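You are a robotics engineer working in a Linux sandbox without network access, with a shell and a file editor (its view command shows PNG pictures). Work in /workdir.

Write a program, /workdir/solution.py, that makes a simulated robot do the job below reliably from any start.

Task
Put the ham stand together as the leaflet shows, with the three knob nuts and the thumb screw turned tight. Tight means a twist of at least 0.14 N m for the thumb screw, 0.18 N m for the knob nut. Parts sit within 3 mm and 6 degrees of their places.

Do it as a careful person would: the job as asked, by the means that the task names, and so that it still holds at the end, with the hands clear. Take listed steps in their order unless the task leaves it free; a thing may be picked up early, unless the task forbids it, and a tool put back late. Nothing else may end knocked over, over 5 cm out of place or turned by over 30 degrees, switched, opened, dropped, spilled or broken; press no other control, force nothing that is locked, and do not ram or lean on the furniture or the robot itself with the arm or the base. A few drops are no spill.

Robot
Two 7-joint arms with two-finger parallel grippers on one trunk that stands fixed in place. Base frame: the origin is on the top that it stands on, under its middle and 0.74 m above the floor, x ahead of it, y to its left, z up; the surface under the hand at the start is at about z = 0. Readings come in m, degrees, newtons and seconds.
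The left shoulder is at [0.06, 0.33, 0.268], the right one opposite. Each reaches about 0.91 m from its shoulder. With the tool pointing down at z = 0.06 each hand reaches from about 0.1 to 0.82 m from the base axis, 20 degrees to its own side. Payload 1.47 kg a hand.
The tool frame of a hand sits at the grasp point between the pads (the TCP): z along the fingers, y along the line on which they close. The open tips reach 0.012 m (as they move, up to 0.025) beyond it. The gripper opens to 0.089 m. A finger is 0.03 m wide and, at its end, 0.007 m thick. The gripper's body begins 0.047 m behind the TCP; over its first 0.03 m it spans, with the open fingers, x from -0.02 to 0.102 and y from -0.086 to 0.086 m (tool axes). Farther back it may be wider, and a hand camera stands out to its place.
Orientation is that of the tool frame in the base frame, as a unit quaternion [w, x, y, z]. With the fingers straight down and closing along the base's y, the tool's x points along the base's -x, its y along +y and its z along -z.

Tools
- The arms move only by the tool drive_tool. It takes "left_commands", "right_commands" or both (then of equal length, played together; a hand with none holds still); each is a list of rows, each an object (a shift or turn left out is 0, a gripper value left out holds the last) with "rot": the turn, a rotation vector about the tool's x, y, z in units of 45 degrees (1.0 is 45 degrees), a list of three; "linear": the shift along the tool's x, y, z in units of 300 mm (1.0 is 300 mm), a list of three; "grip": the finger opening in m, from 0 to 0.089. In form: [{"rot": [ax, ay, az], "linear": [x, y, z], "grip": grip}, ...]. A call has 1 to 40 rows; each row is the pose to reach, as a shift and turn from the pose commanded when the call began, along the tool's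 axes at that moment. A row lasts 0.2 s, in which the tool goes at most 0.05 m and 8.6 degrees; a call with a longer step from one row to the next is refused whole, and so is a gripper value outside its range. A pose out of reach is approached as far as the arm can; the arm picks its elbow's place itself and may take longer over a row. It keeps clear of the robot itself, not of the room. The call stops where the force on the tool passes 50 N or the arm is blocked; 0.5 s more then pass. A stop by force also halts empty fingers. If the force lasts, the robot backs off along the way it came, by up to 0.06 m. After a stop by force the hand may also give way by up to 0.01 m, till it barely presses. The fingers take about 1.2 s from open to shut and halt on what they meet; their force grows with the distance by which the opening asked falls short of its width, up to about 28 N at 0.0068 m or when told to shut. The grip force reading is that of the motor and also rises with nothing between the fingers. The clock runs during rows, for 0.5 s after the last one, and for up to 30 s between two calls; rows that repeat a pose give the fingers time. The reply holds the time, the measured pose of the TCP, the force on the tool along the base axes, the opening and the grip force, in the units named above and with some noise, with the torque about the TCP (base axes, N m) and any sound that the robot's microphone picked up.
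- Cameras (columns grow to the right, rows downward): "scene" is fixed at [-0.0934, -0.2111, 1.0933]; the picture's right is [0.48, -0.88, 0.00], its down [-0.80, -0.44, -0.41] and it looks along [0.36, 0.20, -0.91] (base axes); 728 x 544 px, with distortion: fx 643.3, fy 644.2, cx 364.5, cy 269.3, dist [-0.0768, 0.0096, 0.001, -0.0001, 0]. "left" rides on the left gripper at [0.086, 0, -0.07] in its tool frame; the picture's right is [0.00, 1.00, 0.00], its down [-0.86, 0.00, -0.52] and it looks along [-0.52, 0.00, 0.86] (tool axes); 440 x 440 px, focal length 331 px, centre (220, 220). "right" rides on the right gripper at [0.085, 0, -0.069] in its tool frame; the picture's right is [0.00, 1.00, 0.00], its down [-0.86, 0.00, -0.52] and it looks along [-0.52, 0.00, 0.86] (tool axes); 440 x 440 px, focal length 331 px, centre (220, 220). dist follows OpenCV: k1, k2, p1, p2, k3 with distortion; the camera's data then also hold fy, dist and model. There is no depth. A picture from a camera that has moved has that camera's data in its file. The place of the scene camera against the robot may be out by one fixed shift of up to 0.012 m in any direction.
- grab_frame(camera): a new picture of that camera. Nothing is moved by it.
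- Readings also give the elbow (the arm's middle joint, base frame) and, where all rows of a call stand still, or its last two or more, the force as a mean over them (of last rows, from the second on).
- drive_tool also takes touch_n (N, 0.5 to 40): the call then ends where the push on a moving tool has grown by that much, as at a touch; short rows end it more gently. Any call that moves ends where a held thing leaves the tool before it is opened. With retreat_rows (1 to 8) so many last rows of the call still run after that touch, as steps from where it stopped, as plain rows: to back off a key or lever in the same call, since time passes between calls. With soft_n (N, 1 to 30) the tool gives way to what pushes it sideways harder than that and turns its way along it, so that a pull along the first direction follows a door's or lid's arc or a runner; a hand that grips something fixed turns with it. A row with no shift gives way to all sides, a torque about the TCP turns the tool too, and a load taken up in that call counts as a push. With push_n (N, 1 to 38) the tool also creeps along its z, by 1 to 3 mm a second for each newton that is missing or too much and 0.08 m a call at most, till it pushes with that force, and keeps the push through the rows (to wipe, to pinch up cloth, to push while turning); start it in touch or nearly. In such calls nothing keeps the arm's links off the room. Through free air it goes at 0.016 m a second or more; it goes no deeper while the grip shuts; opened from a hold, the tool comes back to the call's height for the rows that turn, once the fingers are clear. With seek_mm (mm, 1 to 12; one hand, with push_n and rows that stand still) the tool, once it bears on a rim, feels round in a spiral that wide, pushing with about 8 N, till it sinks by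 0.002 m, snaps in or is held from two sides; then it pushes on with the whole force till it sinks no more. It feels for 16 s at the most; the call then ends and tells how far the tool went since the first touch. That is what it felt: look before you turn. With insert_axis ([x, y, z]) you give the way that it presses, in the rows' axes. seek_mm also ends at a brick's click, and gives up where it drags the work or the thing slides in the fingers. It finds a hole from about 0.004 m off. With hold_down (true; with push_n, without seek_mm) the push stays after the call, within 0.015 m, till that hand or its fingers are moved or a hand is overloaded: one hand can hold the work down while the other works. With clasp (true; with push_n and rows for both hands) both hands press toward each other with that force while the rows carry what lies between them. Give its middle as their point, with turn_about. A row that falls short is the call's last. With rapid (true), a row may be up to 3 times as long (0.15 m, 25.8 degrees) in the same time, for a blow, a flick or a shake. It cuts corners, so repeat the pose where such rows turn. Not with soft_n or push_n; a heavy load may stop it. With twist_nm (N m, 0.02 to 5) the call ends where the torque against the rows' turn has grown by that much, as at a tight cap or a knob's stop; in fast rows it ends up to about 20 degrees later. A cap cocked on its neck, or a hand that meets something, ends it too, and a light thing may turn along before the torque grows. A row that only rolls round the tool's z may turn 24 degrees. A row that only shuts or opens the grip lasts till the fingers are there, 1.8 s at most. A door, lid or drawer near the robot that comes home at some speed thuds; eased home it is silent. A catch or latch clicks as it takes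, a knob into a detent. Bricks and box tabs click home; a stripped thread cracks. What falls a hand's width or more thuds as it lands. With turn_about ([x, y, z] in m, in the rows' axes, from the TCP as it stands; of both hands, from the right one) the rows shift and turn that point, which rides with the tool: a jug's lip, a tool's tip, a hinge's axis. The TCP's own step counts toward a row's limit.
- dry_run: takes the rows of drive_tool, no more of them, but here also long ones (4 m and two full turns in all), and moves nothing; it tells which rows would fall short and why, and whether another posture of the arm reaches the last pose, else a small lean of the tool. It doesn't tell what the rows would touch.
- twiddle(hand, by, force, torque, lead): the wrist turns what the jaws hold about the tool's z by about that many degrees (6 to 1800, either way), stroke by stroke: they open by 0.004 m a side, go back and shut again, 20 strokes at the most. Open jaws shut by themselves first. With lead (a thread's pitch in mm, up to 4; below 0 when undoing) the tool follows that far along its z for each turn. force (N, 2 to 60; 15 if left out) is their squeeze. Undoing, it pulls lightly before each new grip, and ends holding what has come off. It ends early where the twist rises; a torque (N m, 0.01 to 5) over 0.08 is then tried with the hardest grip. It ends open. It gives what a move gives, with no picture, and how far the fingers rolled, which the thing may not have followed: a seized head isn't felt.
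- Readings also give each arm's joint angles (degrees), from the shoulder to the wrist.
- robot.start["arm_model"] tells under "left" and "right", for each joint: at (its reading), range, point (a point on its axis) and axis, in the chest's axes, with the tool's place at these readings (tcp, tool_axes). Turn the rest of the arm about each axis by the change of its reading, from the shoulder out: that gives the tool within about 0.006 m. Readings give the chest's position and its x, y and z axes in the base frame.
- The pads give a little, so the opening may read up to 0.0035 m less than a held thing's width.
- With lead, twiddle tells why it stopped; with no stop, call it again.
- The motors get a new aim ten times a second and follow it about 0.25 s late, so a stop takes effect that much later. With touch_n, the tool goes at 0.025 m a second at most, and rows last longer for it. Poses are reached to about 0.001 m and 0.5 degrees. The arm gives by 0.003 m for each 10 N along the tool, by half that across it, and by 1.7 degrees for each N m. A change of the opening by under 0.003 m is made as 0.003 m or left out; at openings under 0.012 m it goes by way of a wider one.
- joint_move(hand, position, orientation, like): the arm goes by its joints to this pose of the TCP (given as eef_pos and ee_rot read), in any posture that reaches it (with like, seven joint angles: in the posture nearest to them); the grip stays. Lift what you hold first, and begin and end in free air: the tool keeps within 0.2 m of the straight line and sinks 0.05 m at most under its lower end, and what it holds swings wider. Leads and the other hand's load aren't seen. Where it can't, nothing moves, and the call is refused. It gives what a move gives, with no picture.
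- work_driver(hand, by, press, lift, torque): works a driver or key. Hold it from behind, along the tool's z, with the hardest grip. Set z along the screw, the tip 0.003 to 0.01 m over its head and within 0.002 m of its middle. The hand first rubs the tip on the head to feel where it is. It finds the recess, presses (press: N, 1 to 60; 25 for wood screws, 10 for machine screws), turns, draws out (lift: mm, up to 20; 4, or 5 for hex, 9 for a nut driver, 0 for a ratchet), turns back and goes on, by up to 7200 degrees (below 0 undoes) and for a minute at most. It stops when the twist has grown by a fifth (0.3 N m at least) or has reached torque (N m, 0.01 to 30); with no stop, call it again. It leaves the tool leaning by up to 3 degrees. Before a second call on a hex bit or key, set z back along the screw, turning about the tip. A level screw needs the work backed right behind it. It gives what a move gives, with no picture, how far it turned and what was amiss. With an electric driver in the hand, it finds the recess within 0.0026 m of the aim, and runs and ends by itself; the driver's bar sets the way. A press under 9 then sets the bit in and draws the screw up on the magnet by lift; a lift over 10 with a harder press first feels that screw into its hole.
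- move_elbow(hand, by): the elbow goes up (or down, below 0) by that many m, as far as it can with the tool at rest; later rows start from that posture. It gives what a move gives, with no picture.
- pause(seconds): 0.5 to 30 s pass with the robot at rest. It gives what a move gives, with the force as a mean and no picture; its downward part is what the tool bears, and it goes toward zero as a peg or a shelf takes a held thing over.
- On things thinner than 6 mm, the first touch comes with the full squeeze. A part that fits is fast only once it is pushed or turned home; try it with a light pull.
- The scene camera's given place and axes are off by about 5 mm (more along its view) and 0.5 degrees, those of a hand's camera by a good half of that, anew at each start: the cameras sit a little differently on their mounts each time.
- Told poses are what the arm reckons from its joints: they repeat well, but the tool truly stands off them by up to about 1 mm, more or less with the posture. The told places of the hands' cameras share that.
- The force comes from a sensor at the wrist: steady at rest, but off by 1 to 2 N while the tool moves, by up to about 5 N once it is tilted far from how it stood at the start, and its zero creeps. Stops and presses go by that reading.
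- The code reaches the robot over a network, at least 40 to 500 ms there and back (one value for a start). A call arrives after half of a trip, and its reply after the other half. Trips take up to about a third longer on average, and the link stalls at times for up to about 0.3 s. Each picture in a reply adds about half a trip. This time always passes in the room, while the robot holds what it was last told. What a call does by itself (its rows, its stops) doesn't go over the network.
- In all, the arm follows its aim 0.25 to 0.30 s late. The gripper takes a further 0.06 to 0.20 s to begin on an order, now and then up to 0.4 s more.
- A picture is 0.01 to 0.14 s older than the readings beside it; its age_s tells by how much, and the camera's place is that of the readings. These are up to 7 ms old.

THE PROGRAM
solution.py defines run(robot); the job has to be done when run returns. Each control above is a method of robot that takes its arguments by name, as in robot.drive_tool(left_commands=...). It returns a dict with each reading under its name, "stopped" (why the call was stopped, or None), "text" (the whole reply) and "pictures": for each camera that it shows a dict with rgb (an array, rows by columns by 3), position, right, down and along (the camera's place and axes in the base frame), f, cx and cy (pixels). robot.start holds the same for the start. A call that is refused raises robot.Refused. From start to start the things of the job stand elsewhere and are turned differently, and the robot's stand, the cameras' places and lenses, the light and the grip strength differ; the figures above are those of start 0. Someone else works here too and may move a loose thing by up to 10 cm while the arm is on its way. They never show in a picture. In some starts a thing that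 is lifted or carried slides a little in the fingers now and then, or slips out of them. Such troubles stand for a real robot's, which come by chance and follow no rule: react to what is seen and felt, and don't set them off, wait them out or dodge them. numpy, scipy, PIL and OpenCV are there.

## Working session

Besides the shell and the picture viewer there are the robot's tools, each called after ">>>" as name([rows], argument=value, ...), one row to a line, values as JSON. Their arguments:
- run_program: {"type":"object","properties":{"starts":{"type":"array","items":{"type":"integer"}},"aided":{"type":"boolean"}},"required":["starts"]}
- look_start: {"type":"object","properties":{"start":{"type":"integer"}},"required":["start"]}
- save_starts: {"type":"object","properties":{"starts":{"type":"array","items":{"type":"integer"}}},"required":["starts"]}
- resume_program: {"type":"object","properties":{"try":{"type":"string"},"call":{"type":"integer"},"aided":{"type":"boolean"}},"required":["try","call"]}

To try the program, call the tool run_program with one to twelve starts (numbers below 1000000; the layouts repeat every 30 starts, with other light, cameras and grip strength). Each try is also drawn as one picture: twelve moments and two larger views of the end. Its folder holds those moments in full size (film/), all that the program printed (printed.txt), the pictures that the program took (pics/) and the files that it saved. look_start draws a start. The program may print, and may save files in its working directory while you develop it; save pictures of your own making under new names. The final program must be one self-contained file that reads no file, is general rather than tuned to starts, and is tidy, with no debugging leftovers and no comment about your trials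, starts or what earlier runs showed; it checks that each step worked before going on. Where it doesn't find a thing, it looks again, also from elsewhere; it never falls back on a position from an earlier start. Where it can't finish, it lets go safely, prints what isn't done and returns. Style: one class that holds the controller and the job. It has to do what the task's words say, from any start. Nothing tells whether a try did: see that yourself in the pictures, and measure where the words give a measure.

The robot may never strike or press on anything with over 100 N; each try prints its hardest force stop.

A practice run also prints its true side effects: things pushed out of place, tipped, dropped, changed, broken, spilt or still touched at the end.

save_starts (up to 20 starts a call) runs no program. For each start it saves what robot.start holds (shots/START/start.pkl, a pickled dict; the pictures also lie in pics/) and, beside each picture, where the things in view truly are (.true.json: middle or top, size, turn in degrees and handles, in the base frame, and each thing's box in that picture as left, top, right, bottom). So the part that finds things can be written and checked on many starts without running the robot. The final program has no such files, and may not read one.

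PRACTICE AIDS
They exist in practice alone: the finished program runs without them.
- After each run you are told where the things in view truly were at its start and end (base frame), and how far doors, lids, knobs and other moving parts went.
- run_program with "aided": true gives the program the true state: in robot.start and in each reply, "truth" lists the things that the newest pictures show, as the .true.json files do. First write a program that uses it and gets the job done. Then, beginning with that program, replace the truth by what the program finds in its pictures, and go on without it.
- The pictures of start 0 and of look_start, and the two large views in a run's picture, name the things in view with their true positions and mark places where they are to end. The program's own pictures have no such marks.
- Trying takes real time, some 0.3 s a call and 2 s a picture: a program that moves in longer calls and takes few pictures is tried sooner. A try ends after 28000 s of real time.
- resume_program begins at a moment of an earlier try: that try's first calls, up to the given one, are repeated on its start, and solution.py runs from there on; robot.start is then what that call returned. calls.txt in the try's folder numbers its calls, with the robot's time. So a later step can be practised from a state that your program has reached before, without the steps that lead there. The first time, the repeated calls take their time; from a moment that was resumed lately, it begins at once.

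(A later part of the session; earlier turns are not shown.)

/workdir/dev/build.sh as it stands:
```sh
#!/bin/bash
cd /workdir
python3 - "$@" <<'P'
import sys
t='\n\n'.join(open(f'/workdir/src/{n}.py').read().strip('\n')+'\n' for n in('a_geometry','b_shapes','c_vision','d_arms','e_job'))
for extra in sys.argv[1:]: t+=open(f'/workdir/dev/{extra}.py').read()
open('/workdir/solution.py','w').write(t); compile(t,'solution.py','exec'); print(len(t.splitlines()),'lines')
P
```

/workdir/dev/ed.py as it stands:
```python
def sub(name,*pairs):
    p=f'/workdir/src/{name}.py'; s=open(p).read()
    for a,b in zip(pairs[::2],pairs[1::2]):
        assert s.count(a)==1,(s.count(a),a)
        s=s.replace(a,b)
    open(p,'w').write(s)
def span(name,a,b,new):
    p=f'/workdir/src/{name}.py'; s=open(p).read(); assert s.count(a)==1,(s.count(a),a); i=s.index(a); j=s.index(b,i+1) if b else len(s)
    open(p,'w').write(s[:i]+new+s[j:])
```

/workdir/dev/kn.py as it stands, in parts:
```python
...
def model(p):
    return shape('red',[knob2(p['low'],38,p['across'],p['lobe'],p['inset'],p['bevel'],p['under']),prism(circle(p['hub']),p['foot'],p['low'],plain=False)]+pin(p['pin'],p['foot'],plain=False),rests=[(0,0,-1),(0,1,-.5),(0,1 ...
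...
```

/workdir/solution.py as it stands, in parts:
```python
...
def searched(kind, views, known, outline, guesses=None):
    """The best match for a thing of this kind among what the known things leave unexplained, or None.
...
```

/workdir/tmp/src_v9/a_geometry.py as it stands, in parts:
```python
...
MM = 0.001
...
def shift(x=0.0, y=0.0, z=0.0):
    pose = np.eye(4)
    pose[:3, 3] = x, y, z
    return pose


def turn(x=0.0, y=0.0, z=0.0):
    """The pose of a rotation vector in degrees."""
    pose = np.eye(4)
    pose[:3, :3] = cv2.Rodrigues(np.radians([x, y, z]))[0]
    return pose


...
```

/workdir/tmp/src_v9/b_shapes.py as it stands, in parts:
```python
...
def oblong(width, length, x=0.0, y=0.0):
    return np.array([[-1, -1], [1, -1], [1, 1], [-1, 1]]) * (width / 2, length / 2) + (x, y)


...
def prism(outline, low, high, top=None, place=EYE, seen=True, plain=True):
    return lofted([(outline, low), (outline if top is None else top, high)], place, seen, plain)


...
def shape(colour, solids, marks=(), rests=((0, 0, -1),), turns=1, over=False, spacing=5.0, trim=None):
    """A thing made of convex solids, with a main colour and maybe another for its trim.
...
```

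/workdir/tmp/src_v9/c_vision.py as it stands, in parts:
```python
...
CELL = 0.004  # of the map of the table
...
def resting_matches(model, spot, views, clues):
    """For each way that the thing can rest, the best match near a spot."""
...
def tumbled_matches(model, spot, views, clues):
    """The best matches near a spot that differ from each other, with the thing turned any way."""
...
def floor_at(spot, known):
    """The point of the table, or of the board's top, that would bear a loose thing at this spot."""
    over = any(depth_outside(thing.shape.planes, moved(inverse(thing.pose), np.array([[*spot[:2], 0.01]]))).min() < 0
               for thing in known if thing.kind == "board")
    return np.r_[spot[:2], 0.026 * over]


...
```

```bash
cd /workdir; cat src/c_vision.py
```

```text
# ----------------------------------------------------------------------------------------- seeing

# Log red / green, log blue / green and a range of log brightness, all against the table's green.
PALETTE = (("green", 0.0, 0.0, -0.9, 0.5), ("black", 0.19, 0.24, -4.0, -0.45), ("black", 0.08, 0.08, -4.0, -1.15),
           ("grey", 0.21, 0.21, -0.25, 2.0), ("wood", 0.43, -0.09, 0.05, 1.0), ("orange", 0.51, -0.1, -1.5, -0.15),
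           ("brown", 0.51, 0.03, -1.5, -0.35), ("red", 0.85, 0.2, -1.5, 0.5), ("brass", 0.43, -0.4, -1.3, 0.6))
ALIKE = {"mirror": {"grey": 1.0}, "grey": {"grey": 1.0, "wood": 0.6, "orange": 0.6, "brown": 0.6, "black": 0.6},
         "wood": {"wood": 1.0, "orange": 0.6}, "orange": {"orange": 1.0, "wood": 0.7, "brown": 0.7},
         "brown": {"brown": 1.0, "orange": 0.8}, "black": {"black": 1.0}, "red": {"red": 1.0}}
STANDS_OUT = {"mirror": ("wood", "orange", "brown"), "brown": ("wood", "orange"), "orange": ("wood", "orange"),
              "black": ("wood", "orange", "brown", "mirror"), "red": ("wood", "orange", "brown", "mirror", "black")}
# Turns after which a thing looks nearly, but not quite, the same.
REVERSALS = {"board": turn(z=180), "tray": turn(z=180), "block": turn(z=180), "hoop": shift(z=0.139) @ turn(x=180)}
FAINT = 0.016  # the step in felt brightness that counts as half an edge
CELL = 0.004  # of the map of the table
CORNER = np.array([-0.2, -1.0])
CELLS = (275, 500)


def spread(x, y, z, about_x, about_y, about_z):
    """How unsure a pose is, from millimetres and degrees."""
    return np.r_[np.array([x, y, z]) * MM, np.radians([about_x, about_y, about_z])]


def log_light(rgb):
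    return np.log(cv2.GaussianBlur(rgb.astype(np.float32), (0, 0), 0.8) + 5)


def table_light(views):
    """The log colour of the table, which is the greenest fifth of these views."""
    light = np.vstack([log_light(view.rgb).reshape(-1, 3)[::7] for view in views])
    green = light @ (-1, 2, -1)
    return np.median(light[green > np.percentile(green, 80)], 0)


def colour_shares(view):
    """For each colour of the palette, how likely each pixel has it; also how likely it is darker than a shadow."""
    light = log_light(view.rgb) - view.camera.table
    red, blue, bright = np.minimum(light[..., 0] - light[..., 1], 0.85), light[..., 2] - light[..., 1], light.mean(2)
    misfits = np.array([((red - a) ** 2 + (blue - b) ** 2) / 0.06 ** 2 + (bright - np.clip(bright, low, high)) ** 2 / 0.1 ** 2
                        for _, a, b, low, high in PALETTE])
    odds = np.exp((misfits.min(0) - misfits) / 2)
    shares = {"dark": np.clip(-1 - bright / 0.4, 0, 1)}
    for (colour, *_), share in zip(PALETTE, odds / odds.sum(0)):
        shares[colour] = shares.get(colour, 0) + share
    return shares


def eye_pose(view):
    return view.told @ view.camera.error


def projected(view, points):
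    """The pixels of these points, and their depths."""
    seen = moved(inverse(eye_pose(view)), points)
    return seen[..., :2] / np.maximum(seen[..., 2:], 0.01) * view.focal + view.centre, seen[..., 2]


def flattened(view, picture, corner, cell, size, height):
    """A picture of this view laid onto the level plane at a height; columns run along x, rows along y."""
    plane = inverse(eye_pose(view)) @ [[cell, 0, corner[0]], [0, cell, corner[1]], [0, 0, height], [0, 0, 1]]
    lens = np.array([[view.focal, 0, view.centre[0]], [0, view.focal, view.centre[1]], [0, 0, 1]])
    flat = cv2.warpPerspective(picture, lens @ plane[:3], size, flags=cv2.INTER_LINEAR | cv2.WARP_INVERSE_MAP)
    flat[plane[2, 0] * np.arange(size[0]) + plane[2, 1] * np.arange(size[1])[:, None] + plane[2, 2] < 0.01] = 0
    return flat


def silhouette(view, solids, margin):
    """The pixels that these convex solids cover, each given by its corners."""
    mask = np.zeros(view.rgb.shape[:2], np.uint8)
    for corners in solids:
        pixels, depth = projected(view, corners)
        if depth.min() > 0:
            cv2.fillConvexPoly(mask, cv2.convexHull(np.round(pixels).astype(np.int32)), 1)
    return cv2.dilate(mask, np.ones((2 * margin + 1,) * 2)) > 0


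def table_map(views):
    """Which cells of the map show the bare table in these views."""
    green = sum(flattened(view, colour_shares(view)["green"], CORNER, CELL, CELLS, 0.0) > 0.7 for view in views)
    return cv2.morphologyEx((green > 0).astype(np.uint8), cv2.MORPH_OPEN, np.ones((7, 7)))


def table_outline(bare):
    """The convex outline of the table, from the large patches of its map."""
    _, labels, stats, _ = cv2.connectedComponentsWithStats(bare)
    large = 1 + np.flatnonzero(stats[1:, cv2.CC_STAT_AREA] > 0.1 * stats[1:, cv2.CC_STAT_AREA].max())
    return cv2.convexHull(cv2.findNonZero(np.isin(labels, large).astype(np.uint8)))[:, 0] * CELL + CORNER


def evidence(view, model, known, outline):
    """For each pixel: what it says for the thing's main colour, for its trim and just beside it, and whether it counts."""
    eye = eye_pose(view)
    rows, columns = np.indices(view.rgb.shape[:2])
    rays = np.dstack([columns - view.centre[0], rows - view.centre[1], np.full(rows.shape, view.focal)]) @ eye[:3, :3].T
    ground = (eye[:2, 3] + rays[..., :2] * eye[2, 3] / np.maximum(-rays[..., 2:], 1e-3) - CORNER) / CELL
    table = cv2.fillConvexPoly(np.zeros(CELLS[::-1], np.uint8), np.round((outline - CORNER) / CELL).astype(np.int32), 1)
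    counts = cv2.remap(table, ground.astype(np.float32), None, cv2.INTER_NEAREST) > 0
    colours, colour, trim = view.colours, model.colour, view.colours.get(model.trim, np.zeros(rows.shape))
    own, bare = sum(share * colours[name] for name, share in ALIKE[colour].items()), colours["green"]
    for thing in known + view.riders:
        solids, backdrop = [moved(thing.pose, corners) for corners in thing.shape.solids], thing.shape.colour
        if backdrop not in STANDS_OUT.get(colour, ("wood",)):
            counts &= ~silhouette(view, solids, 2) | (trim * (thing.shape is not model) > 0.5)
        elif backdrop in ("mirror", "black"):
            counts &= ~silhouette(view, solids, 2) | (own > 0.5)
        else:
            dull = colours["orange"] + colours["brown"] * (colour != "brown" or backdrop != "wood")
            wooden = silhouette(view, solids, 2) * (colours["wood"] + dull)
            if backdrop == "wood" and colour in ("black", "brown"):  # dark things take on the hue of its bright top
                tinged = silhouette(view, [solids[0][4:]], 0) * dull * colours["dark"]
                own, wooden = np.maximum(own, tinged), wooden - tinged
            own, bare = own * (1 - wooden), np.maximum(bare, wooden)
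    near = cv2.dilate(own, np.ones((3, 3)))
    clues = [1.3 * near - 0.7 * bare * (1 - near) - 0.3 - trim, 1.5 * trim, -own - trim, np.ones(own.shape)]
    return (np.dstack(clues) * counts[..., None]).astype(np.float32)


def likely_spots(model, views, clues, heights):
    """The four points, at these heights, where the views agree best on a patch of this thing's colour."""
    maps = [sum(flattened(view, clue, CORNER, CELL, CELLS, height) for view, clue in zip(views, clues)) for height in heights]
    storeys = np.array([sum(weight * cv2.GaussianBlur(-one[..., 2] / np.maximum(one[..., 3], 2), (0, 0), size * model.radius / CELL)
                            for size, weight in ((0.3, 1.0), (1.0, -0.8))) for one in maps])
    own, spots = storeys.max(0), []
    peaks = own * (own == cv2.dilate(own, np.ones((7, 7))))
    while len(spots) < 4 and peaks.max() > 0.015:
        row, column = np.unravel_index(peaks.argmax(), peaks.shape)
        spots.append(np.r_[CORNER + (column * CELL, row * CELL), heights[storeys[:, row, column].argmax()]])
        cv2.circle(peaks, (int(column), int(row)), round((0.012 + 0.5 * model.radius) / CELL), 0, -1)
    return spots


def painted(model, pose, eye, corner, cell, size, height):
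    """The thing as the eye sees it against a level plane: 2 where its colour shows, 1 where another may."""
    points = moved(pose, model.rings) - eye
    flat = eye[:2] + points[:, :2] * (eye[2] - height) / np.maximum(-points[:, 2:], 0.01)
    pixels = np.round((flat - corner) / cell * 8).astype(np.int32)
    sights, normals = moved(pose, model.centres) - eye, model.normals @ pose[:3, :3].T
    facing = (unit(sights) * normals).sum(1)
    plain = model.plain
    if model.colour == "mirror":
        plain = unit(sights)[:, 2] - 2 * facing * normals[:, 2] > -0.3
    picture = np.zeros((size, size), np.uint8)
    for face in np.argsort(-np.linalg.norm(sights, axis=1)):
        if facing[face] < 0:
            cv2.fillPoly(picture, [pixels[model.ends[face]:model.ends[face + 1]]], 1 + int(plain[face]), shift=3)
    return picture


def matched(model, poses, span, views, clues, rises=(0.0,)):
    """These poses, each shifted by up to span and by one of the rises till its picture agrees best with the views.

    The best comes first. area is how much of the thing the views show, share how far they bear that out (1 at best).
    """
    centre = moved(poses[0], model.middle)
    cell = max(1.3 * MM, model.radius / 22)
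    half, play = round(1.35 * model.radius / cell) + 4, round(span / cell)
    corner, size = centre[:2] - half * cell, fft.next_fast_len(2 * (half + play) + 1, True)
    flats = np.array([[flattened(view, clue, corner - play * cell, cell, (size, size), centre[2] + rise)
                       for view, clue in zip(views, clues)] for rise in rises]).transpose(0, 1, 4, 2, 3)
    used = np.argsort(-flats[:, :, 3].sum((0, 2, 3)))[:3]
    eyes, spectra = [eye_pose(views[k])[:3, 3] for k in used], fft.rfft2(flats[:, used, :3])
    found = []
    for pose in poses:
        pictures = [painted(model, pose, eye, corner, cell, 2 * half + 1, centre[2]) for eye in eyes]
        patterns = np.array([[picture == 2, picture == 1, (cv2.dilate(picture, np.ones((7, 7))) > 0) & (picture == 0)]
                             for picture in pictures], np.float32)
        gains = fft.irfft2((spectra * fft.rfft2(patterns, (size, size)).conj()).sum((1, 2)), (size, size))
        gains = gains[:, :2 * play + 1, :2 * play + 1]
        gains[moved(pose, model.corners)[:, 2].min() + rises < -0.004 - 0.1 * model.radius] = -1e9
        storey, row, column = np.unravel_index(gains.argmax(), gains.shape)
        judged = patterns[:, 0] + patterns[:, 1] * bool(model.trim)
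        shown = flats[storey, used, 3, row:row + 2 * half + 1, column:column + 2 * half + 1] * judged
        area = max(shown.sum(), 0.6 * judged[0].sum(), 1)
        found.append(Record(pose=shift((column - play) * cell, (row - play) * cell, rises[storey]) @ pose,
                            area=area, share=gains.max() / area))
    return sorted(found, key=lambda match: -match.share * match.area)


def resting_matches(model, spot, views, clues):
    """For each way that the thing can rest, the best match near a spot."""
    found = []
    for rest in model.rests:
        yaws = np.arange(0, 360 / (model.turns if abs(rest[2, 2]) > 0.99 else 1), 15)
        match = matched(model, [shift(*spot) @ turn(z=yaw) @ rest for yaw in yaws], 0.012 + 0.6 * model.radius, views, clues)[0]
        if match.share > 0.1:
            middle = moved(match.pose, model.middle)
            found.append(matched(model, [swung(match.pose, middle, yaw) for yaw in range(-9, 10, 3)],
                                 0.004 + 0.15 * model.radius, views, clues)[0].pose)
    return found


def tumbled_matches(model, spot, views, clues):
    """The best matches near a spot that differ from each other, with the thing turned any way."""
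    poses = [shift(*spot) @ turn(z=yaw) @ turn(y=tilt) @ turn(z=spin) @ shift(*-model.middle)
             for tilt in range(0, 181, 18) for yaw in range(0, 360, 18)
             for spin in np.linspace(0, 360 / model.turns, math.ceil(0.1 + 19.8 * math.sin(math.radians(tilt)) / model.turns), False)]
    stride, found = 0.003 + 0.08 * model.radius, []
    for match in matched(model, poses, 0.012 + 0.5 * model.radius, views, clues, stride * np.arange(-2, 5))[:300]:
        if len(found) < 12 and all(apart(match.pose @ twin, other.pose)[1] > 30 for other in found for twin in model.twins):
            found.append(match)
    for angle in (9, 4):
        found = [matched(model, [swung(match.pose, moved(match.pose, model.middle), *spin)
                                 for spin in itertools.product((0, -angle, angle), repeat=3)],
                         stride, views, clues, stride * angle / 18 * np.arange(-1, 2))[0] for match in found]
    return [match.pose for match in found if match.share > 0]


def hidden(points, eye, things):
    """Which points have one of the things between them and the eye."""
    covered = np.zeros(len(points), bool)
    sights = unit(points - eye)
    for thing in things:
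        offset = moved(thing.pose, thing.shape.middle) - eye
        near = np.flatnonzero(np.linalg.norm(np.cross(sights, offset), axis=1) < thing.shape.radius)
        planes = thing.shape.planes
        local = inverse(thing.pose)
        start = moved(local, points[near]) @ planes[..., :3].transpose(0, 2, 1) + planes[:, None, :, 3] + 0.3 * MM
        end = (planes[..., :3] @ moved(local, eye) + planes[..., 3] + 0.3 * MM)[:, None]
        crossing = start / np.where(start == end, 1e-12, start - end)
        enter = np.where(start > 0, np.where(end > 0, 2, crossing), 0).max(2)
        leave = np.where(end > 0, crossing, 1).min(2)
        covered[near] |= (enter < leave).any(0)
    return covered


def edge_samples(view, thing, others, reach):
    """The thing's edges that this view should show, each with the edges that lie across it in the picture."""
    eye = eye_pose(view)
    edges = thing.shape.edges
    sights = moved(inverse(thing.pose), eye[:3, 3]) - edges[:, :3]
    one, other = (sights * edges[:, 6:9]).sum(1) > 0, (sights * edges[:, 9:12]).sum(1) > 0
    points = moved(thing.pose, edges[:, :3])
    pixels, depth = projected(view, points)
    shown = np.where(edges[:, 13] > 0, one ^ other, one | other) & (depth > 0.02)
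    shown &= ((pixels > 3) & (pixels < np.array(view.rgb.shape[1::-1]) - 4)).all(1)
    shown[shown] = ~hidden(points[shown], eye[:3, 3], [thing] + [other for other in others if other is not thing])
    if not shown.any():
        return None
    edges, points, pixels, depth, contour = edges[shown], points[shown], pixels[shown], depth[shown], (one ^ other)[shown]
    slopes = (view.focal * eye[:3, :2].T - (pixels - view.centre)[..., None] * eye[:3, 2]) / depth[:, None, None]
    along = (slopes @ (edges[:, 3:6] @ thing.pose[:3, :3].T)[..., None])[..., 0]
    across = unit(along)[:, ::-1] * (-1, 1)
    offsets = np.arange(-reach - 1, reach + 1.1, 0.5)
    line = pixels[:, None] + offsets[:, None] * across[:, None]
    light = sum(cv2.remap(view.light, (line + step * unit(along)[:, None]).astype(np.float32), None, cv2.INTER_CUBIC,
                          borderMode=cv2.BORDER_REPLICATE) for step in (-1.5, 0, 1.5)).clip(0) / 3
    change, felt = (np.linalg.norm(profile[:, 2:] - profile[:, :-2], axis=2) for profile in (light, light ** 0.23))
    before, peak, after = change[:, :-2], change[:, 1:-1], change[:, 2:]
    strength = np.where((peak > before) & (peak >= after), 1 - FAINT ** 2 / (felt[:, 1:-1] ** 2 + FAINT ** 2), 0)
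    places = offsets[2:-2] + 0.25 * np.clip((after - before) / np.maximum(2 * peak - before - after, 1e-9), -2, 2)
    best = np.argsort(-strength, axis=1)[:, :3 + reach // 3]
    return Record(points=points, slopes=(across[:, None] @ slopes)[:, 0], contour=contour,
                  lengths=np.linalg.norm(along, axis=1) * edges[:, 12],
                  places=np.take_along_axis(places, best, 1), strengths=np.take_along_axis(strength, best, 1))


def joined(samples):
    return Record(**{name: np.concatenate([vars(sample)[name] for sample in samples]) for name in vars(samples[0])})


def levers(samples, pivot):
    """How far each sample moves across its edge, in pixels, for a small shift and turn of this frame."""
    return np.hstack([samples.slopes @ pivot[:3, :3], np.cross(samples.points - pivot[:3, 3], samples.slopes) @ pivot[:3, :3]])


def stepped(step):
    return shift(*step[:3]) @ turn(*np.degrees(step[3:]))


def best_step(samples, lever, unsure, step, starts, widths):
    """The step, out from these starts, that lays the samples best on the picture's edges without straying far."""
    weights = samples.lengths * np.where(samples.contour, 0.25, 0.15)
    every = np.arange(len(weights))
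    limit = math.ceil(np.abs(samples.places).max() + 2 * widths[0])
    offsets = np.arange(-limit, limit + 0.1, 0.25)
    for width in widths:
        pulls = samples.strengths[:, None] * np.exp(-0.5 * ((offsets[:, None] - samples.places[:, None]) / width) ** 2)
        aims, pulls = np.take_along_axis(samples.places, pulls.argmax(2), 1), pulls.max(2) * weights[:, None]
        for repeat in range(4):
            cells = np.clip(np.round(((starts - step) @ lever.T + limit) * 4).astype(int), 0, len(offsets) - 1)
            merit = pulls[every, cells].sum(1) - 0.5 * ((starts / unsure) ** 2).sum(1)
            kept = np.argsort(-merit)[:40]
            starts, cells = starts[kept], cells[kept]
            if repeat < 3:
                pulled = lever.T * (pulls[every, cells] / width ** 2)[:, None]
                starts = np.linalg.solve(pulled @ lever + np.diag(unsure ** -2),
                                         pulled @ (aims[every, cells] + lever @ step)[..., None])[..., 0]
    return starts[0]


def fitted(thing, views, others, unsure, pivot=None):
    """The thing's pose by its edges. unsure is along and about the pivot's axes: upright ones at its foot if none.

    support is the share of its edges that the pictures show there, length how many pixels of them are in view.
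    """
    if pivot is None:
        pivot = shift(*moved(thing.pose, thing.shape.middle)[:2], moved(thing.pose, thing.shape.corners)[:, 2].min())
    trial = Record(**{**vars(thing), "support": 0.0, "length": 0.0})
    nearest = min(np.linalg.norm(moved(thing.pose, thing.shape.middle) - view.told[:3, 3]) for view in views)
    stray = (unsure[:3].max() + 0.5 * unsure[3:].max() * thing.shape.radius) * views[0].focal / nearest
    step, chance = np.zeros(6), np.random.default_rng(0)
    for reach, count in ((int(np.clip(2.5 * stray, 4, 45)), 1500), (6, 1), (3, 1), (3, 0)):
        samples = [edge_samples(view, trial, [other for other in [*others, *view.riders] if other is not thing], reach)
                   for view in views]
        if not any(samples):
            return trial
        samples = joined([sample for sample in samples if sample])
        if count:
            starts = step + chance.normal(size=(count, 6)) * unsure * np.linspace(0, 1.4, count)[:, None]
            step = best_step(samples, levers(samples, pivot @ shift(*step[:3])), unsure, step, starts,
                             np.geomspace(max(reach / 6, 1.0), 0.8, 2 + reach // 15))
            trial.pose = pivot @ stepped(step) @ inverse(pivot) @ thing.pose
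    weights = samples.lengths * np.where(samples.contour, 1.0, 0.6)
    trial.length = weights.sum()
    trial.support = weights @ (samples.strengths * np.exp(-0.5 * samples.places ** 2)).max(1) / trial.length
    return trial


def calibrate(views, things):
    """Finds how a camera really sits on its hand, from its fingers and from things that several of its views show."""
    camera, fingers = views[0].camera, views[0].riders[0]
    seen = fitted(fingers, views[:1], [], spread(3, 3, 3, 0.01, 0.01, 0.01), fingers.pose).pose
    camera.error = inverse(views[0].told) @ fingers.pose @ inverse(seen) @ eye_pose(views[0])
    things = [Record(shape=thing.shape, pose=thing.pose) for thing in things]
    unsure = np.concatenate([spread(3, 3, 3, 0.25, 0.25, 0.25)] + [spread(5, 5, 0.5, 0.1, 0.1, 2)] * len(things))
    done = np.zeros(len(unsure))
    for reach in (9, 5, 3):
        parts, rows = [], []
        for view in views:
            shown = [*things, view.riders[0]]
            for k, thing in enumerate(shown):
                samples = edge_samples(view, thing, shown, reach)
                if samples:
                    lever = np.zeros((len(samples.points), len(shown) + 1, 6))
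                    lever[:, 0], lever[:, 1 + k] = -levers(samples, eye_pose(view)), levers(samples, thing.pose)
                    parts.append(samples)
                    rows.append(lever[:, :-1].reshape(len(lever), -1))
        total = best_step(joined(parts), np.vstack(rows), unsure, done, done[None], (reach / 2.5, reach / 4))
        steps, done = (total - done).reshape(-1, 6), total
        camera.error = camera.error @ stepped(steps[0])
        for thing, step in zip(things, steps[1:]):
            thing.pose = thing.pose @ stepped(step)


def picture_pose(picture):
    return frame([picture["right"], picture["down"], picture["along"]], picture["position"])


def new_view(picture, camera, position, width):
    """A hand camera's picture, taken with the TCP at this position. Its riders are what goes along with the hand."""
    tool = picture_pose(picture) @ inverse(camera.mount)
    tool[:3, 3] = position
    light = cv2.GaussianBlur((picture["rgb"].astype(np.float32) / 255) ** 2.2, (0, 0), 0.6)
    return Record(rgb=picture["rgb"], light=light, colours=None, camera=camera, told=tool @ camera.mount,
                  focal=picture["f"], centre=np.array([picture["cx"], picture["cy"]]) - 0.5,
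                  tool=tool, riders=[Record(shape=finger_shape(round(width, 4)), pose=tool)])


def floor_at(spot, known):
    """The point of the table, or of the board's top, that would bear a loose thing at this spot."""
    over = any(depth_outside(thing.shape.planes, moved(inverse(thing.pose), np.array([[*spot[:2], 0.01]]))).min() < 0
               for thing in known if thing.kind == "board")
    return np.r_[spot[:2], 0.026 * over]


def settled(thing, known, tolerance):
    """The nearest pose in which the thing rests on what is under it, if that is within a tolerance; else its own."""
    model = thing.shape
    pose = max((thing.pose @ twin for twin in model.twins), key=lambda one: round(one[2, 2]))
    rest = max((rest @ twin for rest in model.rests for twin in model.twins), key=lambda one: one[2, :3] @ pose[2, :3])
    level = turn(z=heading(pose @ inverse(rest))) @ rest
    level = shift(*floor_at(moved(pose, model.middle), known) - moved(level, model.middle) * (1, 1, 0)) @ level
    return level if np.abs(moved(level - pose, model.corners)).max() < tolerance else pose


def best_fit(kind, resting, tumbled, views, clues, known):
    """The best fit from some poses that rest on a level and some that may not, with a merit of up to 3."""
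    model, fits = SHAPES[kind], []
    loose = 2 + 30 * model.radius
    if kind in REVERSALS:
        resting, tumbled = (poses + [pose @ REVERSALS[kind] for pose in poses[:4]] for poses in (resting, tumbled))
    for pose in resting:
        fits.append(fitted(thing_at(kind, pose), views, known, spread(loose, loose, 1.5, 0.5, 0.5, 4)))
        fits[-1].pose = settled(fits[-1], known, 1.0)
        fits[-1].bonus = 0.08 if tumbled else 0.2 * (pose[2, 2] > 0.99)
    for pose in tumbled:
        fits.append(fitted(thing_at(kind, pose), views, known, spread(3, 3, 3, 4, 4, 4), shift(*moved(pose, model.middle))))
        fits[-1].pose, fits[-1].bonus = settled(fits[-1], known, 0.002), 0.0
    for fit in fits:
        match = matched(model, [fit.pose], 0.004 + 0.03 * model.radius, views, clues)[0]
        fit.area, fit.share = match.area, match.share
        fit.merit = fit.share + 2 * (fit.support * fit.length + 40) / (fit.length + 100)
    area, length = max(fit.area for fit in fits), max(1, *[fit.length for fit in fits])
    return max(fits, key=lambda fit: fit.share * fit.area / area + 2 * (fit.support - 0.5) * fit.length / length + fit.bonus)


def searched(kind, views, known, outline, guesses=None):
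    """The best match for a thing of this kind among what the known things leave unexplained, or None.

    Given a list of guesses at its pose, even an empty one, the thing may also lie tilted or on top of others.
    """
    model, fallen = SHAPES[kind], guesses is not None
    for view in views:
        view.colours = view.colours or colour_shares(view)
    clues = [evidence(view, model, known, outline) for view in views]
    heights = min(model.middle[2], 0.02) + np.array([0, 0.025, 0.05] if fallen else [0])
    groups = [(resting_matches(model, floor_at(spot, known), views, clues), tumbled_matches(model, spot, views, clues) if fallen else [])
              for spot in likely_spots(model, views, clues, heights)]
    fits = [best_fit(kind, *group, views, clues, known) for group in groups + [([], guesses or [])] if any(map(len, group))]
    searched.fits = fits
    return max((fit for fit in fits if fit.merit > 1.65), key=lambda fit: fit.merit, default=None)
```

```bash
cd /workdir; export OMP_NUM_THREADS=1 OPENBLAS_NUM_THREADS=1; python3 - <<'P'
import sys; sys.path.insert(0,'dev')
from ed import sub
sub('c_vision',"    searched.fits = fits\n","")
P
dev/build.sh; awk 'length>130{print FILENAME": "FNR": "length": "$0}' src/*.py; python3 -m pyflakes solution.py 2>&1 | head; awk 'length>120' solution.py | wc -l
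```

```text
1773 lines
src/b_shapes.py: 187: 131:     return np.interp(width, (0, 0.031, 0.089), (0.045, 0.056, 0.077)), np.interp(width, (0, 0.031, 0.089), (-0.04, -0.046, -0.069))
src/b_shapes.py: 204: 131:     return shape("black", solids, [(*line * (MM, side * MM, MM), seen, seen) for line in outline for side in (1, -1)], spacing=1.5)
src/c_vision.py: 122: 132:     storeys = np.array([sum(weight * cv2.GaussianBlur(-one[..., 2] / np.maximum(one[..., 3], 2), (0, 0), size * model.radius / CELL)
src/c_vision.py: 197: 134:              for spin in np.linspace(0, 360 / model.turns, math.ceil(0.1 + 19.8 * math.sin(math.radians(tilt)) / model.turns), False)]
src/c_vision.py: 408: 137:     groups = [(resting_matches(model, floor_at(spot, known), views, clues), tumbled_matches(model, spot, views, clues) if fallen else [])
python3.13: No module named pyflakes
42
```

```bash
cd /workdir; export OMP_NUM_THREADS=1 OPENBLAS_NUM_THREADS=1; python3 - <<'P'
import sys; sys.path.insert(0,'dev')
from ed import sub
sub('b_shapes',"""    return np.interp(width, (0, 0.031, 0.089), (0.045, 0.056, 0.077)), np.interp(width, (0, 0.031, 0.089), (-0.04, -0.046, -0.069))
""","""    widths = (0, 0.031, 0.089)
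    return np.interp(width, widths, (0.045, 0.056, 0.077)), np.interp(width, widths, (-0.04, -0.046, -0.069))
""",
"""    return shape("black", solids, [(*line * (MM, side * MM, MM), seen, seen) for line in outline for side in (1, -1)], spacing=1.5)
""","""    marks = [(*line * (MM, side * MM, MM), seen, seen) for line in outline for side in (1, -1)]
    return shape("black", solids, marks, spacing=1.5)
""",
"""                               prism(oblong(420, 190), 0, 1, seen=False)], spacing=15),""","""                              prism(oblong(420, 190), 0, 1, seen=False)], spacing=15),""")
sub('c_vision',"""    storeys = np.array([sum(weight * cv2.GaussianBlur(-one[..., 2] / np.maximum(one[..., 3], 2), (0, 0), size * model.radius / CELL)
                            for size, weight in ((0.3, 1.0), (1.0, -0.8))) for one in maps])
""","""    shares = [-one[..., 2] / np.maximum(one[..., 3], 2) for one in maps]
    storeys = np.array([sum(weight * cv2.GaussianBlur(share, (0, 0), size * model.radius / CELL)
                            for size, weight in ((0.3, 1.0), (1.0, -0.8))) for share in shares])
""",
"""    poses = [shift(*spot) @ turn(z=yaw) @ turn(y=tilt) @ turn(z=spin) @ shift(*-model.middle)
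             for tilt in range(0, 181, 18) for yaw in range(0, 360, 18)
             for spin in np.linspace(0, 360 / model.turns, math.ceil(0.1 + 19.8 * math.sin(math.radians(tilt)) / model.turns), False)]
""","""    spins = {tilt: math.ceil(0.1 + 19.8 * math.sin(math.radians(tilt)) / model.turns) for tilt in range(0, 181, 18)}
    poses = [shift(*spot) @ turn(z=yaw) @ turn(y=tilt) @ turn(z=spin) @ shift(*-model.middle)
             for tilt, count in spins.items() for yaw in range(0, 360, 18)
             for spin in np.linspace(0, 360 / model.turns, count, False)]
""",
"""    groups = [(resting_matches(model, floor_at(spot, known), views, clues), tumbled_matches(model, spot, views, clues) if fallen else [])
              for spot""","""    groups = [(resting_matches(model, floor_at(spot, known), views, clues),
               tumbled_matches(model, spot, views, clues) if fallen else [])
              for spot""")
P
dev/build.sh debug stress; awk 'length>130' src/*.py
```

```text
1921 lines
```

```bash
cd /workdir; dev/build.sh; mkdir -p tmp/src_v10; cp src/*.py tmp/src_v10/; python3 -c "import solution"; tail -5 solution.py; md5sum solution.py
```

```text
1778 lines
        print("Not done: " + ", ".join(step.name for step in left) if left else "The ham stand is put together.")


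def run(robot):
    HamStand(robot).work()
0b1bc01199a5c2c6ead72bbafd22f419  solution.py
```

>>> run_program(starts=[268,265,246,249,257,259,261,244,250,254,263,247])

```text
start 268: the program ran to its end; ended at 1231 s after 423 calls; force stops 0; side effects: none; picture: runs/027_start268/film.png
truly, at the start (base frame, m): ham stand board middle [0.416, 0.049, 0.029], turned 89.0 degrees; column middle [0.613, -0.209, 0.043], turned -146.0 degrees; square arm middle [0.445, -0.325, 0.067], turned 90.0 degrees; hoop middle [0.36, -0.325, 0.063], turned 90.0 degrees; cradle block middle [0.617, 0.281, 0.01], turned 47.0 degrees; swivel cradle middle [0.486, 0.54, 0.031], turned 64.0 degrees; drip dish middle [0.42, 0.322, 0.012], turned -128.0 degrees; knob nut middle [0.414, -0.208, 0.01], turned -126.0 degrees; knob nut middle [0.176, 0.301, 0.01], turned 40.0 degrees; knob nut middle [0.557, -0.05, 0.01], turned 81.0 degrees; thumb screw middle [0.225, 0.387, 0.019], turned 34.0 degrees; leaflet middle [0.184, -0.023, 0.133], turned 91.0 degrees
truly, at the end (base frame, m): ham stand board middle [0.41, 0.049, 0.029], turned 85.0 degrees; column middle [0.399, -0.086, 0.068], turned -95.0 degrees; square arm middle [0.399, -0.087, 0.093], turned 85.0 degrees; hoop middle [0.399, -0.086, 0.187], turned 85.0 degrees; cradle block middle [0.416, 0.138, 0.036], turned 86.0 degrees; swivel cradle middle [0.42, 0.183, 0.059], turned 86.0 degrees; drip dish middle [0.408, 0.003, 0.032], turned -95.0 degrees; knob nut middle [0.34, -0.081, 0.04], turned -133.0 degrees; knob nut middle [0.413, 0.088, 0.055], turned 153.0 degrees; knob nut middle [0.459, -0.091, 0.04], turned 85.0 degrees; thumb screw middle [0.399, -0.086, 0.247], turned -81.0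 degrees
third knob nut: the nut slipped out of the fingers
The ham stand is put together.

start 265: the program ran to its end; ended at 1234 s after 510 calls; force stops 0; side effects: none; picture: runs/027_start265/film.png
truly, at the start (base frame, m): ham stand board middle [0.258, 0.272, 0.029], turned -81.0 degrees; square arm middle [0.255, 0.625, 0.067], turned -90.0 degrees; hoop middle [0.34, 0.625, 0.063], turned -90.0 degrees; cradle block middle [0.213, -0.033, 0.01], turned -10.0 degrees; swivel cradle middle [0.293, -0.187, 0.031], turned 18.0 degrees; drip dish middle [0.517, -0.101, 0.012], turned 174.0 degrees; knob nut middle [0.435, 0.434, 0.01], turned 16.0 degrees; knob nut middle [0.429, 0.1, 0.01], turned 41.0 degrees; knob nut middle [0.472, 0.167, 0.01], turned -142.0 degrees; thumb screw middle [0.105, -0.124, 0.019], turned -140.0 degrees; leaflet middle [0.637, 0.265, 0.133], turned -92.0 degrees
truly, at the end (base frame, m): ham stand board middle [0.272, 0.159, 0.029], turned -81.0 degrees; column middle [0.252, 0.292, 0.068], turned 99.0 degrees; square arm middle [0.252, 0.292, 0.093], turned -170.0 degrees; hoop middle [0.252, 0.292, 0.187], turned -82.0 degrees; cradle block middle [0.287, 0.07, 0.036], turned -81.0 degrees; swivel cradle middle [0.294, 0.025, 0.059], turned 98.0 degrees; drip dish middle [0.265, 0.204, 0.032], turned -81.0 degrees; knob nut middle [0.31, 0.301, 0.04], turned -12.0 degrees; knob nut middle [0.279, 0.119, 0.055], turned -101.0 degrees; knob nut middle [0.192, 0.282, 0.04], turned -138.0 degrees; thumb screw middle [0.252, 0.292, 0.247], turned -37.0 degrees
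column: the block is not where it was
column: the block slipped out of the fingers
first knob nut: the nut slipped out of the fingers
The ham stand is put together.

start 246: the program ran to its end; ended at 1252 s after 477 calls; force stops 0; side effects: none; picture: runs/027_start246/film.png
truly, at the start (base frame, m): ham stand board middle [0.261, 0.279, 0.029], turned -91.0 degrees; column middle [0.439, 0.484, 0.043], turned -1.0 degrees; square arm middle [0.255, 0.625, 0.067], turned -90.0 degrees; hoop middle [0.34, 0.625, 0.063], turned -90.0 degrees; cradle block middle [0.41, -0.031, 0.01], turned -28.0 degrees; swivel cradle middle [0.06, 0.128, 0.031], turned -29.0 degrees; drip dish middle [0.117, -0.099, 0.012], turned 155.0 degrees; knob nut middle [0.412, 0.337, 0.01], turned -25.0 degrees; knob nut middle [0.397, 0.175, 0.01], turned -29.0 degrees; knob nut middle [0.404, 0.101, 0.01], turned 69.0 degrees; thumb screw middle [0.231, -0.053, 0.019], turned -178.0 degrees; leaflet middle [0.641, 0.297, 0.133], turned -89.0 degrees
truly, at the end (base frame, m): ham stand board middle [0.256, 0.161, 0.029], turned -90.0 degrees; column middle [0.258, 0.295, 0.069], turned -90.0 degrees; square arm middle [0.258, 0.295, 0.093], turned -178.0 degrees; hoop middle [0.258, 0.295, 0.187], turned -91.0 degrees; cradle block middle [0.255, 0.071, 0.036], turned -91.0 degrees; swivel cradle middle [0.255, 0.026, 0.059], turned -91.0 degrees; drip dish middle [0.257, 0.206, 0.032], turned -90.0 degrees; knob nut middle [0.255, 0.121, 0.055], turned -95.0 degrees; knob nut middle [0.317, 0.296, 0.04], turned -28.0 degrees; knob nut middle [0.197, 0.297, 0.041], turned 39.0 degrees; thumb screw middle [0.258, 0.295, 0.247], turned -104.0 degrees
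column: the block is not where it was
cradle block: the block slipped out of the fingers
The ham stand is put together.

start 249: the program ran to its end; ended at 1128 s after 433 calls; force stops 0; side effects: none; picture: runs/027_start249/film.png
truly, at the start (base frame, m): ham stand board middle [0.277, 0.17, 0.029], turned -90.0 degrees; column middle [0.472, 0.442, 0.043], turned 129.0 degrees; square arm middle [0.255, 0.525, 0.067], turned -90.0 degrees; hoop middle [0.34, 0.525, 0.063], turned -90.0 degrees; cradle block middle [0.208, -0.159, 0.01], turned 179.0 degrees; swivel cradle middle [0.44, -0.248, 0.031], turned 113.0 degrees; drip dish middle [0.458, -0.081, 0.012], turned 161.0 degrees; knob nut middle [0.126, 0.152, 0.01], turned 79.0 degrees; knob nut middle [0.451, 0.166, 0.01], turned -171.0 degrees; knob nut middle [0.444, 0.06, 0.01], turned 162.0 degrees; thumb screw middle [0.104, -0.038, 0.019], turned -78.0 degrees; leaflet middle [0.65, 0.103, 0.133], turned -87.0 degrees
truly, at the end (base frame, m): ham stand board middle [0.274, 0.169, 0.029], turned -92.0 degrees; column middle [0.279, 0.305, 0.068], turned 88.0 degrees; square arm middle [0.279, 0.305, 0.093], turned 179.0 degrees; hoop middle [0.279, 0.305, 0.187], turned -92.0 degrees; cradle block middle [0.272, 0.08, 0.036], turned -92.0 degrees; swivel cradle middle [0.271, 0.035, 0.059], turned 89.0 degrees; drip dish middle [0.276, 0.215, 0.032], turned -92.0 degrees; knob nut middle [0.338, 0.303, 0.04], turned 33.0 degrees; knob nut middle [0.273, 0.129, 0.055], turned 140.0 degrees; knob nut middle [0.218, 0.306, 0.04], turned 132.0 degrees; thumb screw middle [0.279, 0.305, 0.247], turned 103.0 degrees
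The ham stand is put together.

start 257: the program ran to its end; ended at 1434 s after 596 calls; force stops 0; side effects: none; picture: runs/027_start257/film.png
truly, at the start (base frame, m): ham stand board middle [0.295, -0.05, 0.029], turned -90.0 degrees; column middle [0.393, 0.226, 0.043], turned 133.0 degrees; square arm middle [0.255, 0.325, 0.067], turned -90.0 degrees; hoop middle [0.34, 0.325, 0.063], turned -90.0 degrees; cradle block middle [0.244, -0.333, 0.01], turned -141.0 degrees; swivel cradle middle [0.363, -0.493, 0.031], turned -168.0 degrees; drip dish middle [0.44, -0.268, 0.012], turned -174.0 degrees; knob nut middle [0.145, -0.072, 0.01], turned -8.0 degrees; knob nut middle [0.614, -0.271, 0.01], turned 89.0 degrees; thumb screw middle [0.287, -0.571, 0.019], turned -7.0 degrees; leaflet middle [0.589, 0.057, 0.133], turned -92.0 degrees
truly, at the end (base frame, m): ham stand board middle [0.295, -0.05, 0.029], turned -90.0 degrees; column middle [0.296, 0.085, 0.068], turned 90.0 degrees; square arm middle [0.297, 0.085, 0.093], turned -90.0 degrees; hoop middle [0.296, 0.085, 0.187], turned -91.0 degrees; cradle block middle [0.295, -0.14, 0.036], turned -90.0 degrees; swivel cradle middle [0.294, -0.184, 0.059], turned -90.0 degrees; drip dish middle [0.296, -0.006, 0.032], turned -90.0 degrees; knob nut middle [0.355, 0.085, 0.04], turned -92.0 degrees; knob nut middle [0.294, -0.09, 0.055], turned -5.0 degrees; knob nut middle [0.235, 0.086, 0.04], turned 138.0 degrees; thumb screw middle [0.296, 0.085, 0.247], turned 74.0 degrees
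cradle block: the left hand fell short of a pose: out of reach
square arm: the arm slipped out of the fingers
square arm: the arm is not where it was
square arm: the arm is not where it was
The ham stand is put together.

start 259: the program ran to its end; ended at 1021 s after 407 calls; force stops 0; side effects: none; picture: runs/027_start259/film.png
truly, at the start (base frame, m): ham stand board middle [0.333, -0.042, 0.029], turned -89.0 degrees; column middle [0.331, 0.202, 0.043], turned 99.0 degrees; square arm middle [0.255, 0.325, 0.067], turned -90.0 degrees; cradle block middle [0.154, -0.512, 0.01], turned -165.0 degrees; swivel cradle middle [0.334, -0.328, 0.031], turned 30.0 degrees; drip dish middle [0.464, -0.296, 0.012], turned 96.0 degrees; knob nut middle [0.479, 0.293, 0.01], turned -18.0 degrees; knob nut middle [0.213, -0.218, 0.01], turned -97.0 degrees; knob nut middle [0.465, 0.149, 0.01], turned -176.0 degrees; leaflet middle [0.639, -0.021, 0.133], turned -90.0 degrees
truly, at the end (base frame, m): ham stand board middle [0.331, -0.042, 0.029], turned -90.0 degrees; column middle [0.332, 0.093, 0.068], turned 90.0 degrees; square arm middle [0.331, 0.093, 0.093], turned -89.0 degrees; hoop middle [0.331, 0.093, 0.187], turned -91.0 degrees; cradle block middle [0.332, -0.131, 0.036], turned -90.0 degrees; swivel cradle middle [0.332, -0.176, 0.059], turned 90.0 degrees; drip dish middle [0.332, 0.003, 0.032], turned 90.0 degrees; knob nut middle [0.391, 0.093, 0.04], turned -36.0 degrees; knob nut middle [0.331, -0.082, 0.055], turned -101.0 degrees; knob nut middle [0.271, 0.093, 0.04], turned 177.0 degrees; thumb screw middle [0.331, 0.093, 0.247], turned 75.0 degrees
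first knob nut: the nut slipped out of the fingers
The ham stand is put together.

start 261: the program ran to its end; ended at 1014 s after 405 calls; force stops 0; side effects: none; picture: runs/027_start261/film.png
truly, at the start (base frame, m): ham stand board middle [0.295, 0.05, 0.029], turned -90.0 degrees; column middle [0.26, 0.326, 0.043], turned -104.0 degrees; square arm middle [0.255, 0.425, 0.067], turned -90.0 degrees; hoop middle [0.34, 0.425, 0.063], turned -90.0 degrees; cradle block middle [0.332, -0.194, 0.01], turned -3.0 degrees; swivel cradle middle [0.329, -0.472, 0.031], turned -105.0 degrees; drip dish middle [0.6, -0.229, 0.012], turned -139.0 degrees; knob nut middle [0.371, 0.536, 0.01], turned -147.0 degrees; knob nut middle [0.417, 0.104, 0.01], turned 89.0 degrees; thumb screw middle [0.095, -0.108, 0.019], turned 7.0 degrees; leaflet middle [0.584, 0.119, 0.133], turned -100.0 degrees
truly, at the end (base frame, m): ham stand board middle [0.287, 0.052, 0.029], turned -90.0 degrees; column middle [0.288, 0.187, 0.068], turned -90.0 degrees; square arm middle [0.287, 0.187, 0.093], turned -180.0 degrees; hoop middle [0.287, 0.187, 0.187], turned -91.0 degrees; cradle block middle [0.287, -0.038, 0.036], turned -90.0 degrees; swivel cradle middle [0.286, -0.083, 0.059], turned -90.0 degrees; drip dish middle [0.287, 0.097, 0.032], turned -90.0 degrees; knob nut middle [0.287, 0.012, 0.055], turned 95.0 degrees; knob nut middle [0.227, 0.187, 0.04], turned -162.0 degrees; knob nut middle [0.347, 0.187, 0.04], turned 70.0 degrees; thumb screw middle [0.287, 0.187, 0.247], turned 56.0 degrees
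The ham stand is put together.

start 244: the program ran to its end; ended at 1051 s after 430 calls; force stops 0; side effects: none; picture: runs/027_start244/film.png
truly, at the start (base frame, m): ham stand board middle [0.295, 0.1, 0.029], turned -90.0 degrees; column middle [0.442, 0.358, 0.043], turned 105.0 degrees; square arm middle [0.255, 0.475, 0.067], turned -90.0 degrees; hoop middle [0.34, 0.475, 0.063], turned -90.0 degrees; cradle block middle [0.314, -0.167, 0.01], turned 35.0 degrees; swivel cradle middle [0.21, -0.375, 0.022], turned 106.0 degrees; drip dish middle [0.454, -0.194, 0.012], turned 7.0 degrees; knob nut middle [0.148, 0.087, 0.01], turned 70.0 degrees; knob nut middle [0.438, 0.171, 0.01], turned 88.0 degrees; knob nut middle [0.413, 0.077, 0.01], turned -92.0 degrees; thumb screw middle [0.424, -0.349, 0.019], turned 58.0 degrees; leaflet middle [0.657, 0.09, 0.133], turned -93.0 degrees
truly, at the end (base frame, m): ham stand board middle [0.294, 0.093, 0.029], turned -90.0 degrees; column middle [0.294, 0.228, 0.068], turned 90.0 degrees; square arm middle [0.293, 0.227, 0.093], turned -177.0 degrees; hoop middle [0.293, 0.227, 0.187], turned -91.0 degrees; cradle block middle [0.294, 0.003, 0.036], turned -90.0 degrees; swivel cradle middle [0.295, -0.042, 0.059], turned 90.0 degrees; drip dish middle [0.293, 0.139, 0.032], turned 91.0 degrees; knob nut middle [0.294, 0.053, 0.055], turned 23.0 degrees; knob nut middle [0.353, 0.229, 0.04], turned 72.0 degrees; knob nut middle [0.233, 0.228, 0.04], turned -93.0 degrees; thumb screw middle [0.293, 0.228, 0.247], turned 119.0 degrees
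The ham stand is put together.

start 250: the program ran to its end; ended at 1168 s after 405 calls; force stops 0; side effects: none; picture: runs/027_start250/film.png
truly, at the start (base frame, m): ham stand board middle [0.29, 0.052, 0.029], turned -90.0 degrees; column middle [0.506, 0.308, 0.043], turned -121.0 degrees; square arm middle [0.255, 0.425, 0.067], turned -90.0 degrees; hoop middle [0.34, 0.425, 0.063], turned -90.0 degrees; cradle block middle [0.122, -0.17, 0.01], turned -91.0 degrees; swivel cradle middle [0.355, -0.335, 0.037], turned -90.0 degrees; drip dish middle [0.379, -0.214, 0.012], turned -2.0 degrees; knob nut middle [0.479, -0.043, 0.01], turned -61.0 degrees; knob nut middle [0.471, 0.148, 0.01], turned 75.0 degrees; knob nut middle [0.477, -0.265, 0.01], turned -66.0 degrees; thumb screw middle [0.213, -0.44, 0.019], turned -140.0 degrees; leaflet middle [0.66, -0.011, 0.133], turned -90.0 degrees
truly, at the end (base frame, m): ham stand board middle [0.286, 0.049, 0.029], turned -92.0 degrees; column middle [0.292, 0.184, 0.068], turned -92.0 degrees; square arm middle [0.291, 0.184, 0.093], turned 178.0 degrees; hoop middle [0.291, 0.183, 0.187], turned -93.0 degrees; cradle block middle [0.284, -0.041, 0.036], turned -92.0 degrees; swivel cradle middle [0.282, -0.085, 0.059], turned -91.0 degrees; drip dish middle [0.288, 0.094, 0.032], turned -92.0 degrees; knob nut middle [0.231, 0.186, 0.04], turned -84.0 degrees; knob nut middle [0.351, 0.182, 0.04], turned 79.0 degrees; knob nut middle [0.285, 0.009, 0.055], turned -41.0 degrees; thumb screw middle [0.291, 0.183, 0.247], turned 75.0 degrees
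The ham stand is put together.

start 254: the program ran to its end; ended at 1090 s after 436 calls; force stops 0; side effects: none; picture: runs/027_start254/film.png
truly, at the start (base frame, m): ham stand board middle [0.26, -0.088, 0.029], turned 0.0 degrees; column middle [0.271, 0.44, 0.043], turned 110.0 degrees; square arm middle [0.255, 0.325, 0.067], turned -90.0 degrees; hoop middle [0.34, 0.325, 0.063], turned -90.0 degrees; cradle block middle [0.303, -0.275, 0.01], turned 11.0 degrees; swivel cradle middle [0.44, -0.43, 0.031], turned 168.0 degrees; drip dish middle [0.427, -0.285, 0.012], turned 1.0 degrees; knob nut middle [0.441, 0.209, 0.01], turned -48.0 degrees; knob nut middle [0.382, 0.101, 0.01], turned 13.0 degrees; thumb screw middle [0.263, -0.38, 0.019], turned -19.0 degrees; leaflet middle [0.619, -0.083, 0.133], turned -85.0 degrees
truly, at the end (base frame, m): ham stand board middle [0.287, -0.087, 0.029], turned 0.0 degrees; column middle [0.152, -0.087, 0.068], turned 0.0 degrees; square arm middle [0.152, -0.087, 0.093], turned -90.0 degrees; hoop middle [0.152, -0.087, 0.187], turned 179.0 degrees; cradle block middle [0.378, -0.088, 0.036], turned 0.0 degrees; swivel cradle middle [0.424, -0.088, 0.059], turned 180.0 degrees; drip dish middle [0.243, -0.086, 0.032], turned -1.0 degrees; knob nut middle [0.152, -0.146, 0.04], turned 117.0 degrees; knob nut middle [0.327, -0.087, 0.055], turned -141.0 degrees; knob nut middle [0.153, -0.026, 0.04], turned -47.0 degrees; thumb screw middle [0.152, -0.087, 0.247], turned -2.0 degrees
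The ham stand is put together.

start 263: the program ran to its end; ended at 959 s after 387 calls; force stops 0; side effects: none; picture: runs/027_start263/film.png
truly, at the start (base frame, m): ham stand board middle [0.254, -0.092, 0.029], turned -97.0 degrees; column middle [0.07, 0.204, 0.043], turned -101.0 degrees; square arm middle [0.205, 0.275, 0.067], turned -90.0 degrees; hoop middle [0.29, 0.275, 0.063], turned -90.0 degrees; cradle block middle [0.211, -0.368, 0.01], turned -150.0 degrees; swivel cradle middle [0.301, -0.555, 0.031], turned 113.0 degrees; drip dish middle [0.402, -0.396, 0.012], turned 88.0 degrees; knob nut middle [0.453, 0.099, 0.01], turned 21.0 degrees; knob nut middle [0.397, 0.157, 0.01], turned 59.0 degrees; thumb screw middle [0.451, -0.23, 0.019], turned 43.0 degrees; leaflet middle [0.609, -0.128, 0.133], turned -89.0 degrees
truly, at the end (base frame, m): ham stand board middle [0.253, -0.092, 0.029], turned -98.0 degrees; column middle [0.272, 0.041, 0.068], turned -98.0 degrees; square arm middle [0.272, 0.041, 0.093], turned -98.0 degrees; hoop middle [0.272, 0.041, 0.187], turned -99.0 degrees; cradle block middle [0.241, -0.181, 0.036], turned -97.0 degrees; swivel cradle middle [0.234, -0.225, 0.059], turned -97.0 degrees; drip dish middle [0.26, -0.047, 0.032], turned 82.0 degrees; knob nut middle [0.211, 0.05, 0.04], turned 58.0 degrees; knob nut middle [0.33, 0.034, 0.04], turned 45.0 degrees; knob nut middle [0.247, -0.131, 0.055], turned -26.0 degrees; thumb screw middle [0.272, 0.041, 0.247], turned 96.0 degrees
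The ham stand is put together.

start 247: the program ran to its end; ended at 1090 s after 460 calls; force stops 0; side effects: none; picture: runs/027_start247/film.png
truly, at the start (base frame, m): ham stand board middle [0.284, 0.162, 0.029], turned -90.0 degrees; column middle [0.1, 0.48, 0.043], turned 25.0 degrees; square arm middle [0.255, 0.525, 0.067], turned -90.0 degrees; hoop middle [0.34, 0.525, 0.063], turned -90.0 degrees; cradle block middle [0.465, 0.037, 0.01], turned -106.0 degrees; swivel cradle middle [0.419, -0.309, 0.031], turned 103.0 degrees; drip dish middle [0.118, -0.047, 0.012], turned -26.0 degrees; knob nut middle [0.151, 0.256, 0.01], turned -11.0 degrees; knob nut middle [0.469, 0.261, 0.01], turned -179.0 degrees; knob nut middle [0.439, 0.324, 0.01], turned -90.0 degrees; thumb screw middle [0.194, -0.197, 0.019], turned -91.0 degrees; leaflet middle [0.654, 0.1, 0.133], turned -89.0 degrees
truly, at the end (base frame, m): ham stand board middle [0.283, 0.162, 0.029], turned -90.0 degrees; column middle [0.283, 0.296, 0.068], turned -90.0 degrees; square arm middle [0.283, 0.296, 0.093], turned -178.0 degrees; hoop middle [0.283, 0.296, 0.187], turned -90.0 degrees; cradle block middle [0.283, 0.073, 0.036], turned -90.0 degrees; swivel cradle middle [0.283, 0.027, 0.059], turned 90.0 degrees; drip dish middle [0.283, 0.208, 0.032], turned -90.0 degrees; knob nut middle [0.222, 0.297, 0.04], turned -5.0 degrees; knob nut middle [0.342, 0.297, 0.04], turned 177.0 degrees; knob nut middle [0.283, 0.122, 0.055], turned -151.0 degrees; thumb screw middle [0.283, 0.296, 0.247], turned -42.0 degrees
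The ham stand is put together.
```

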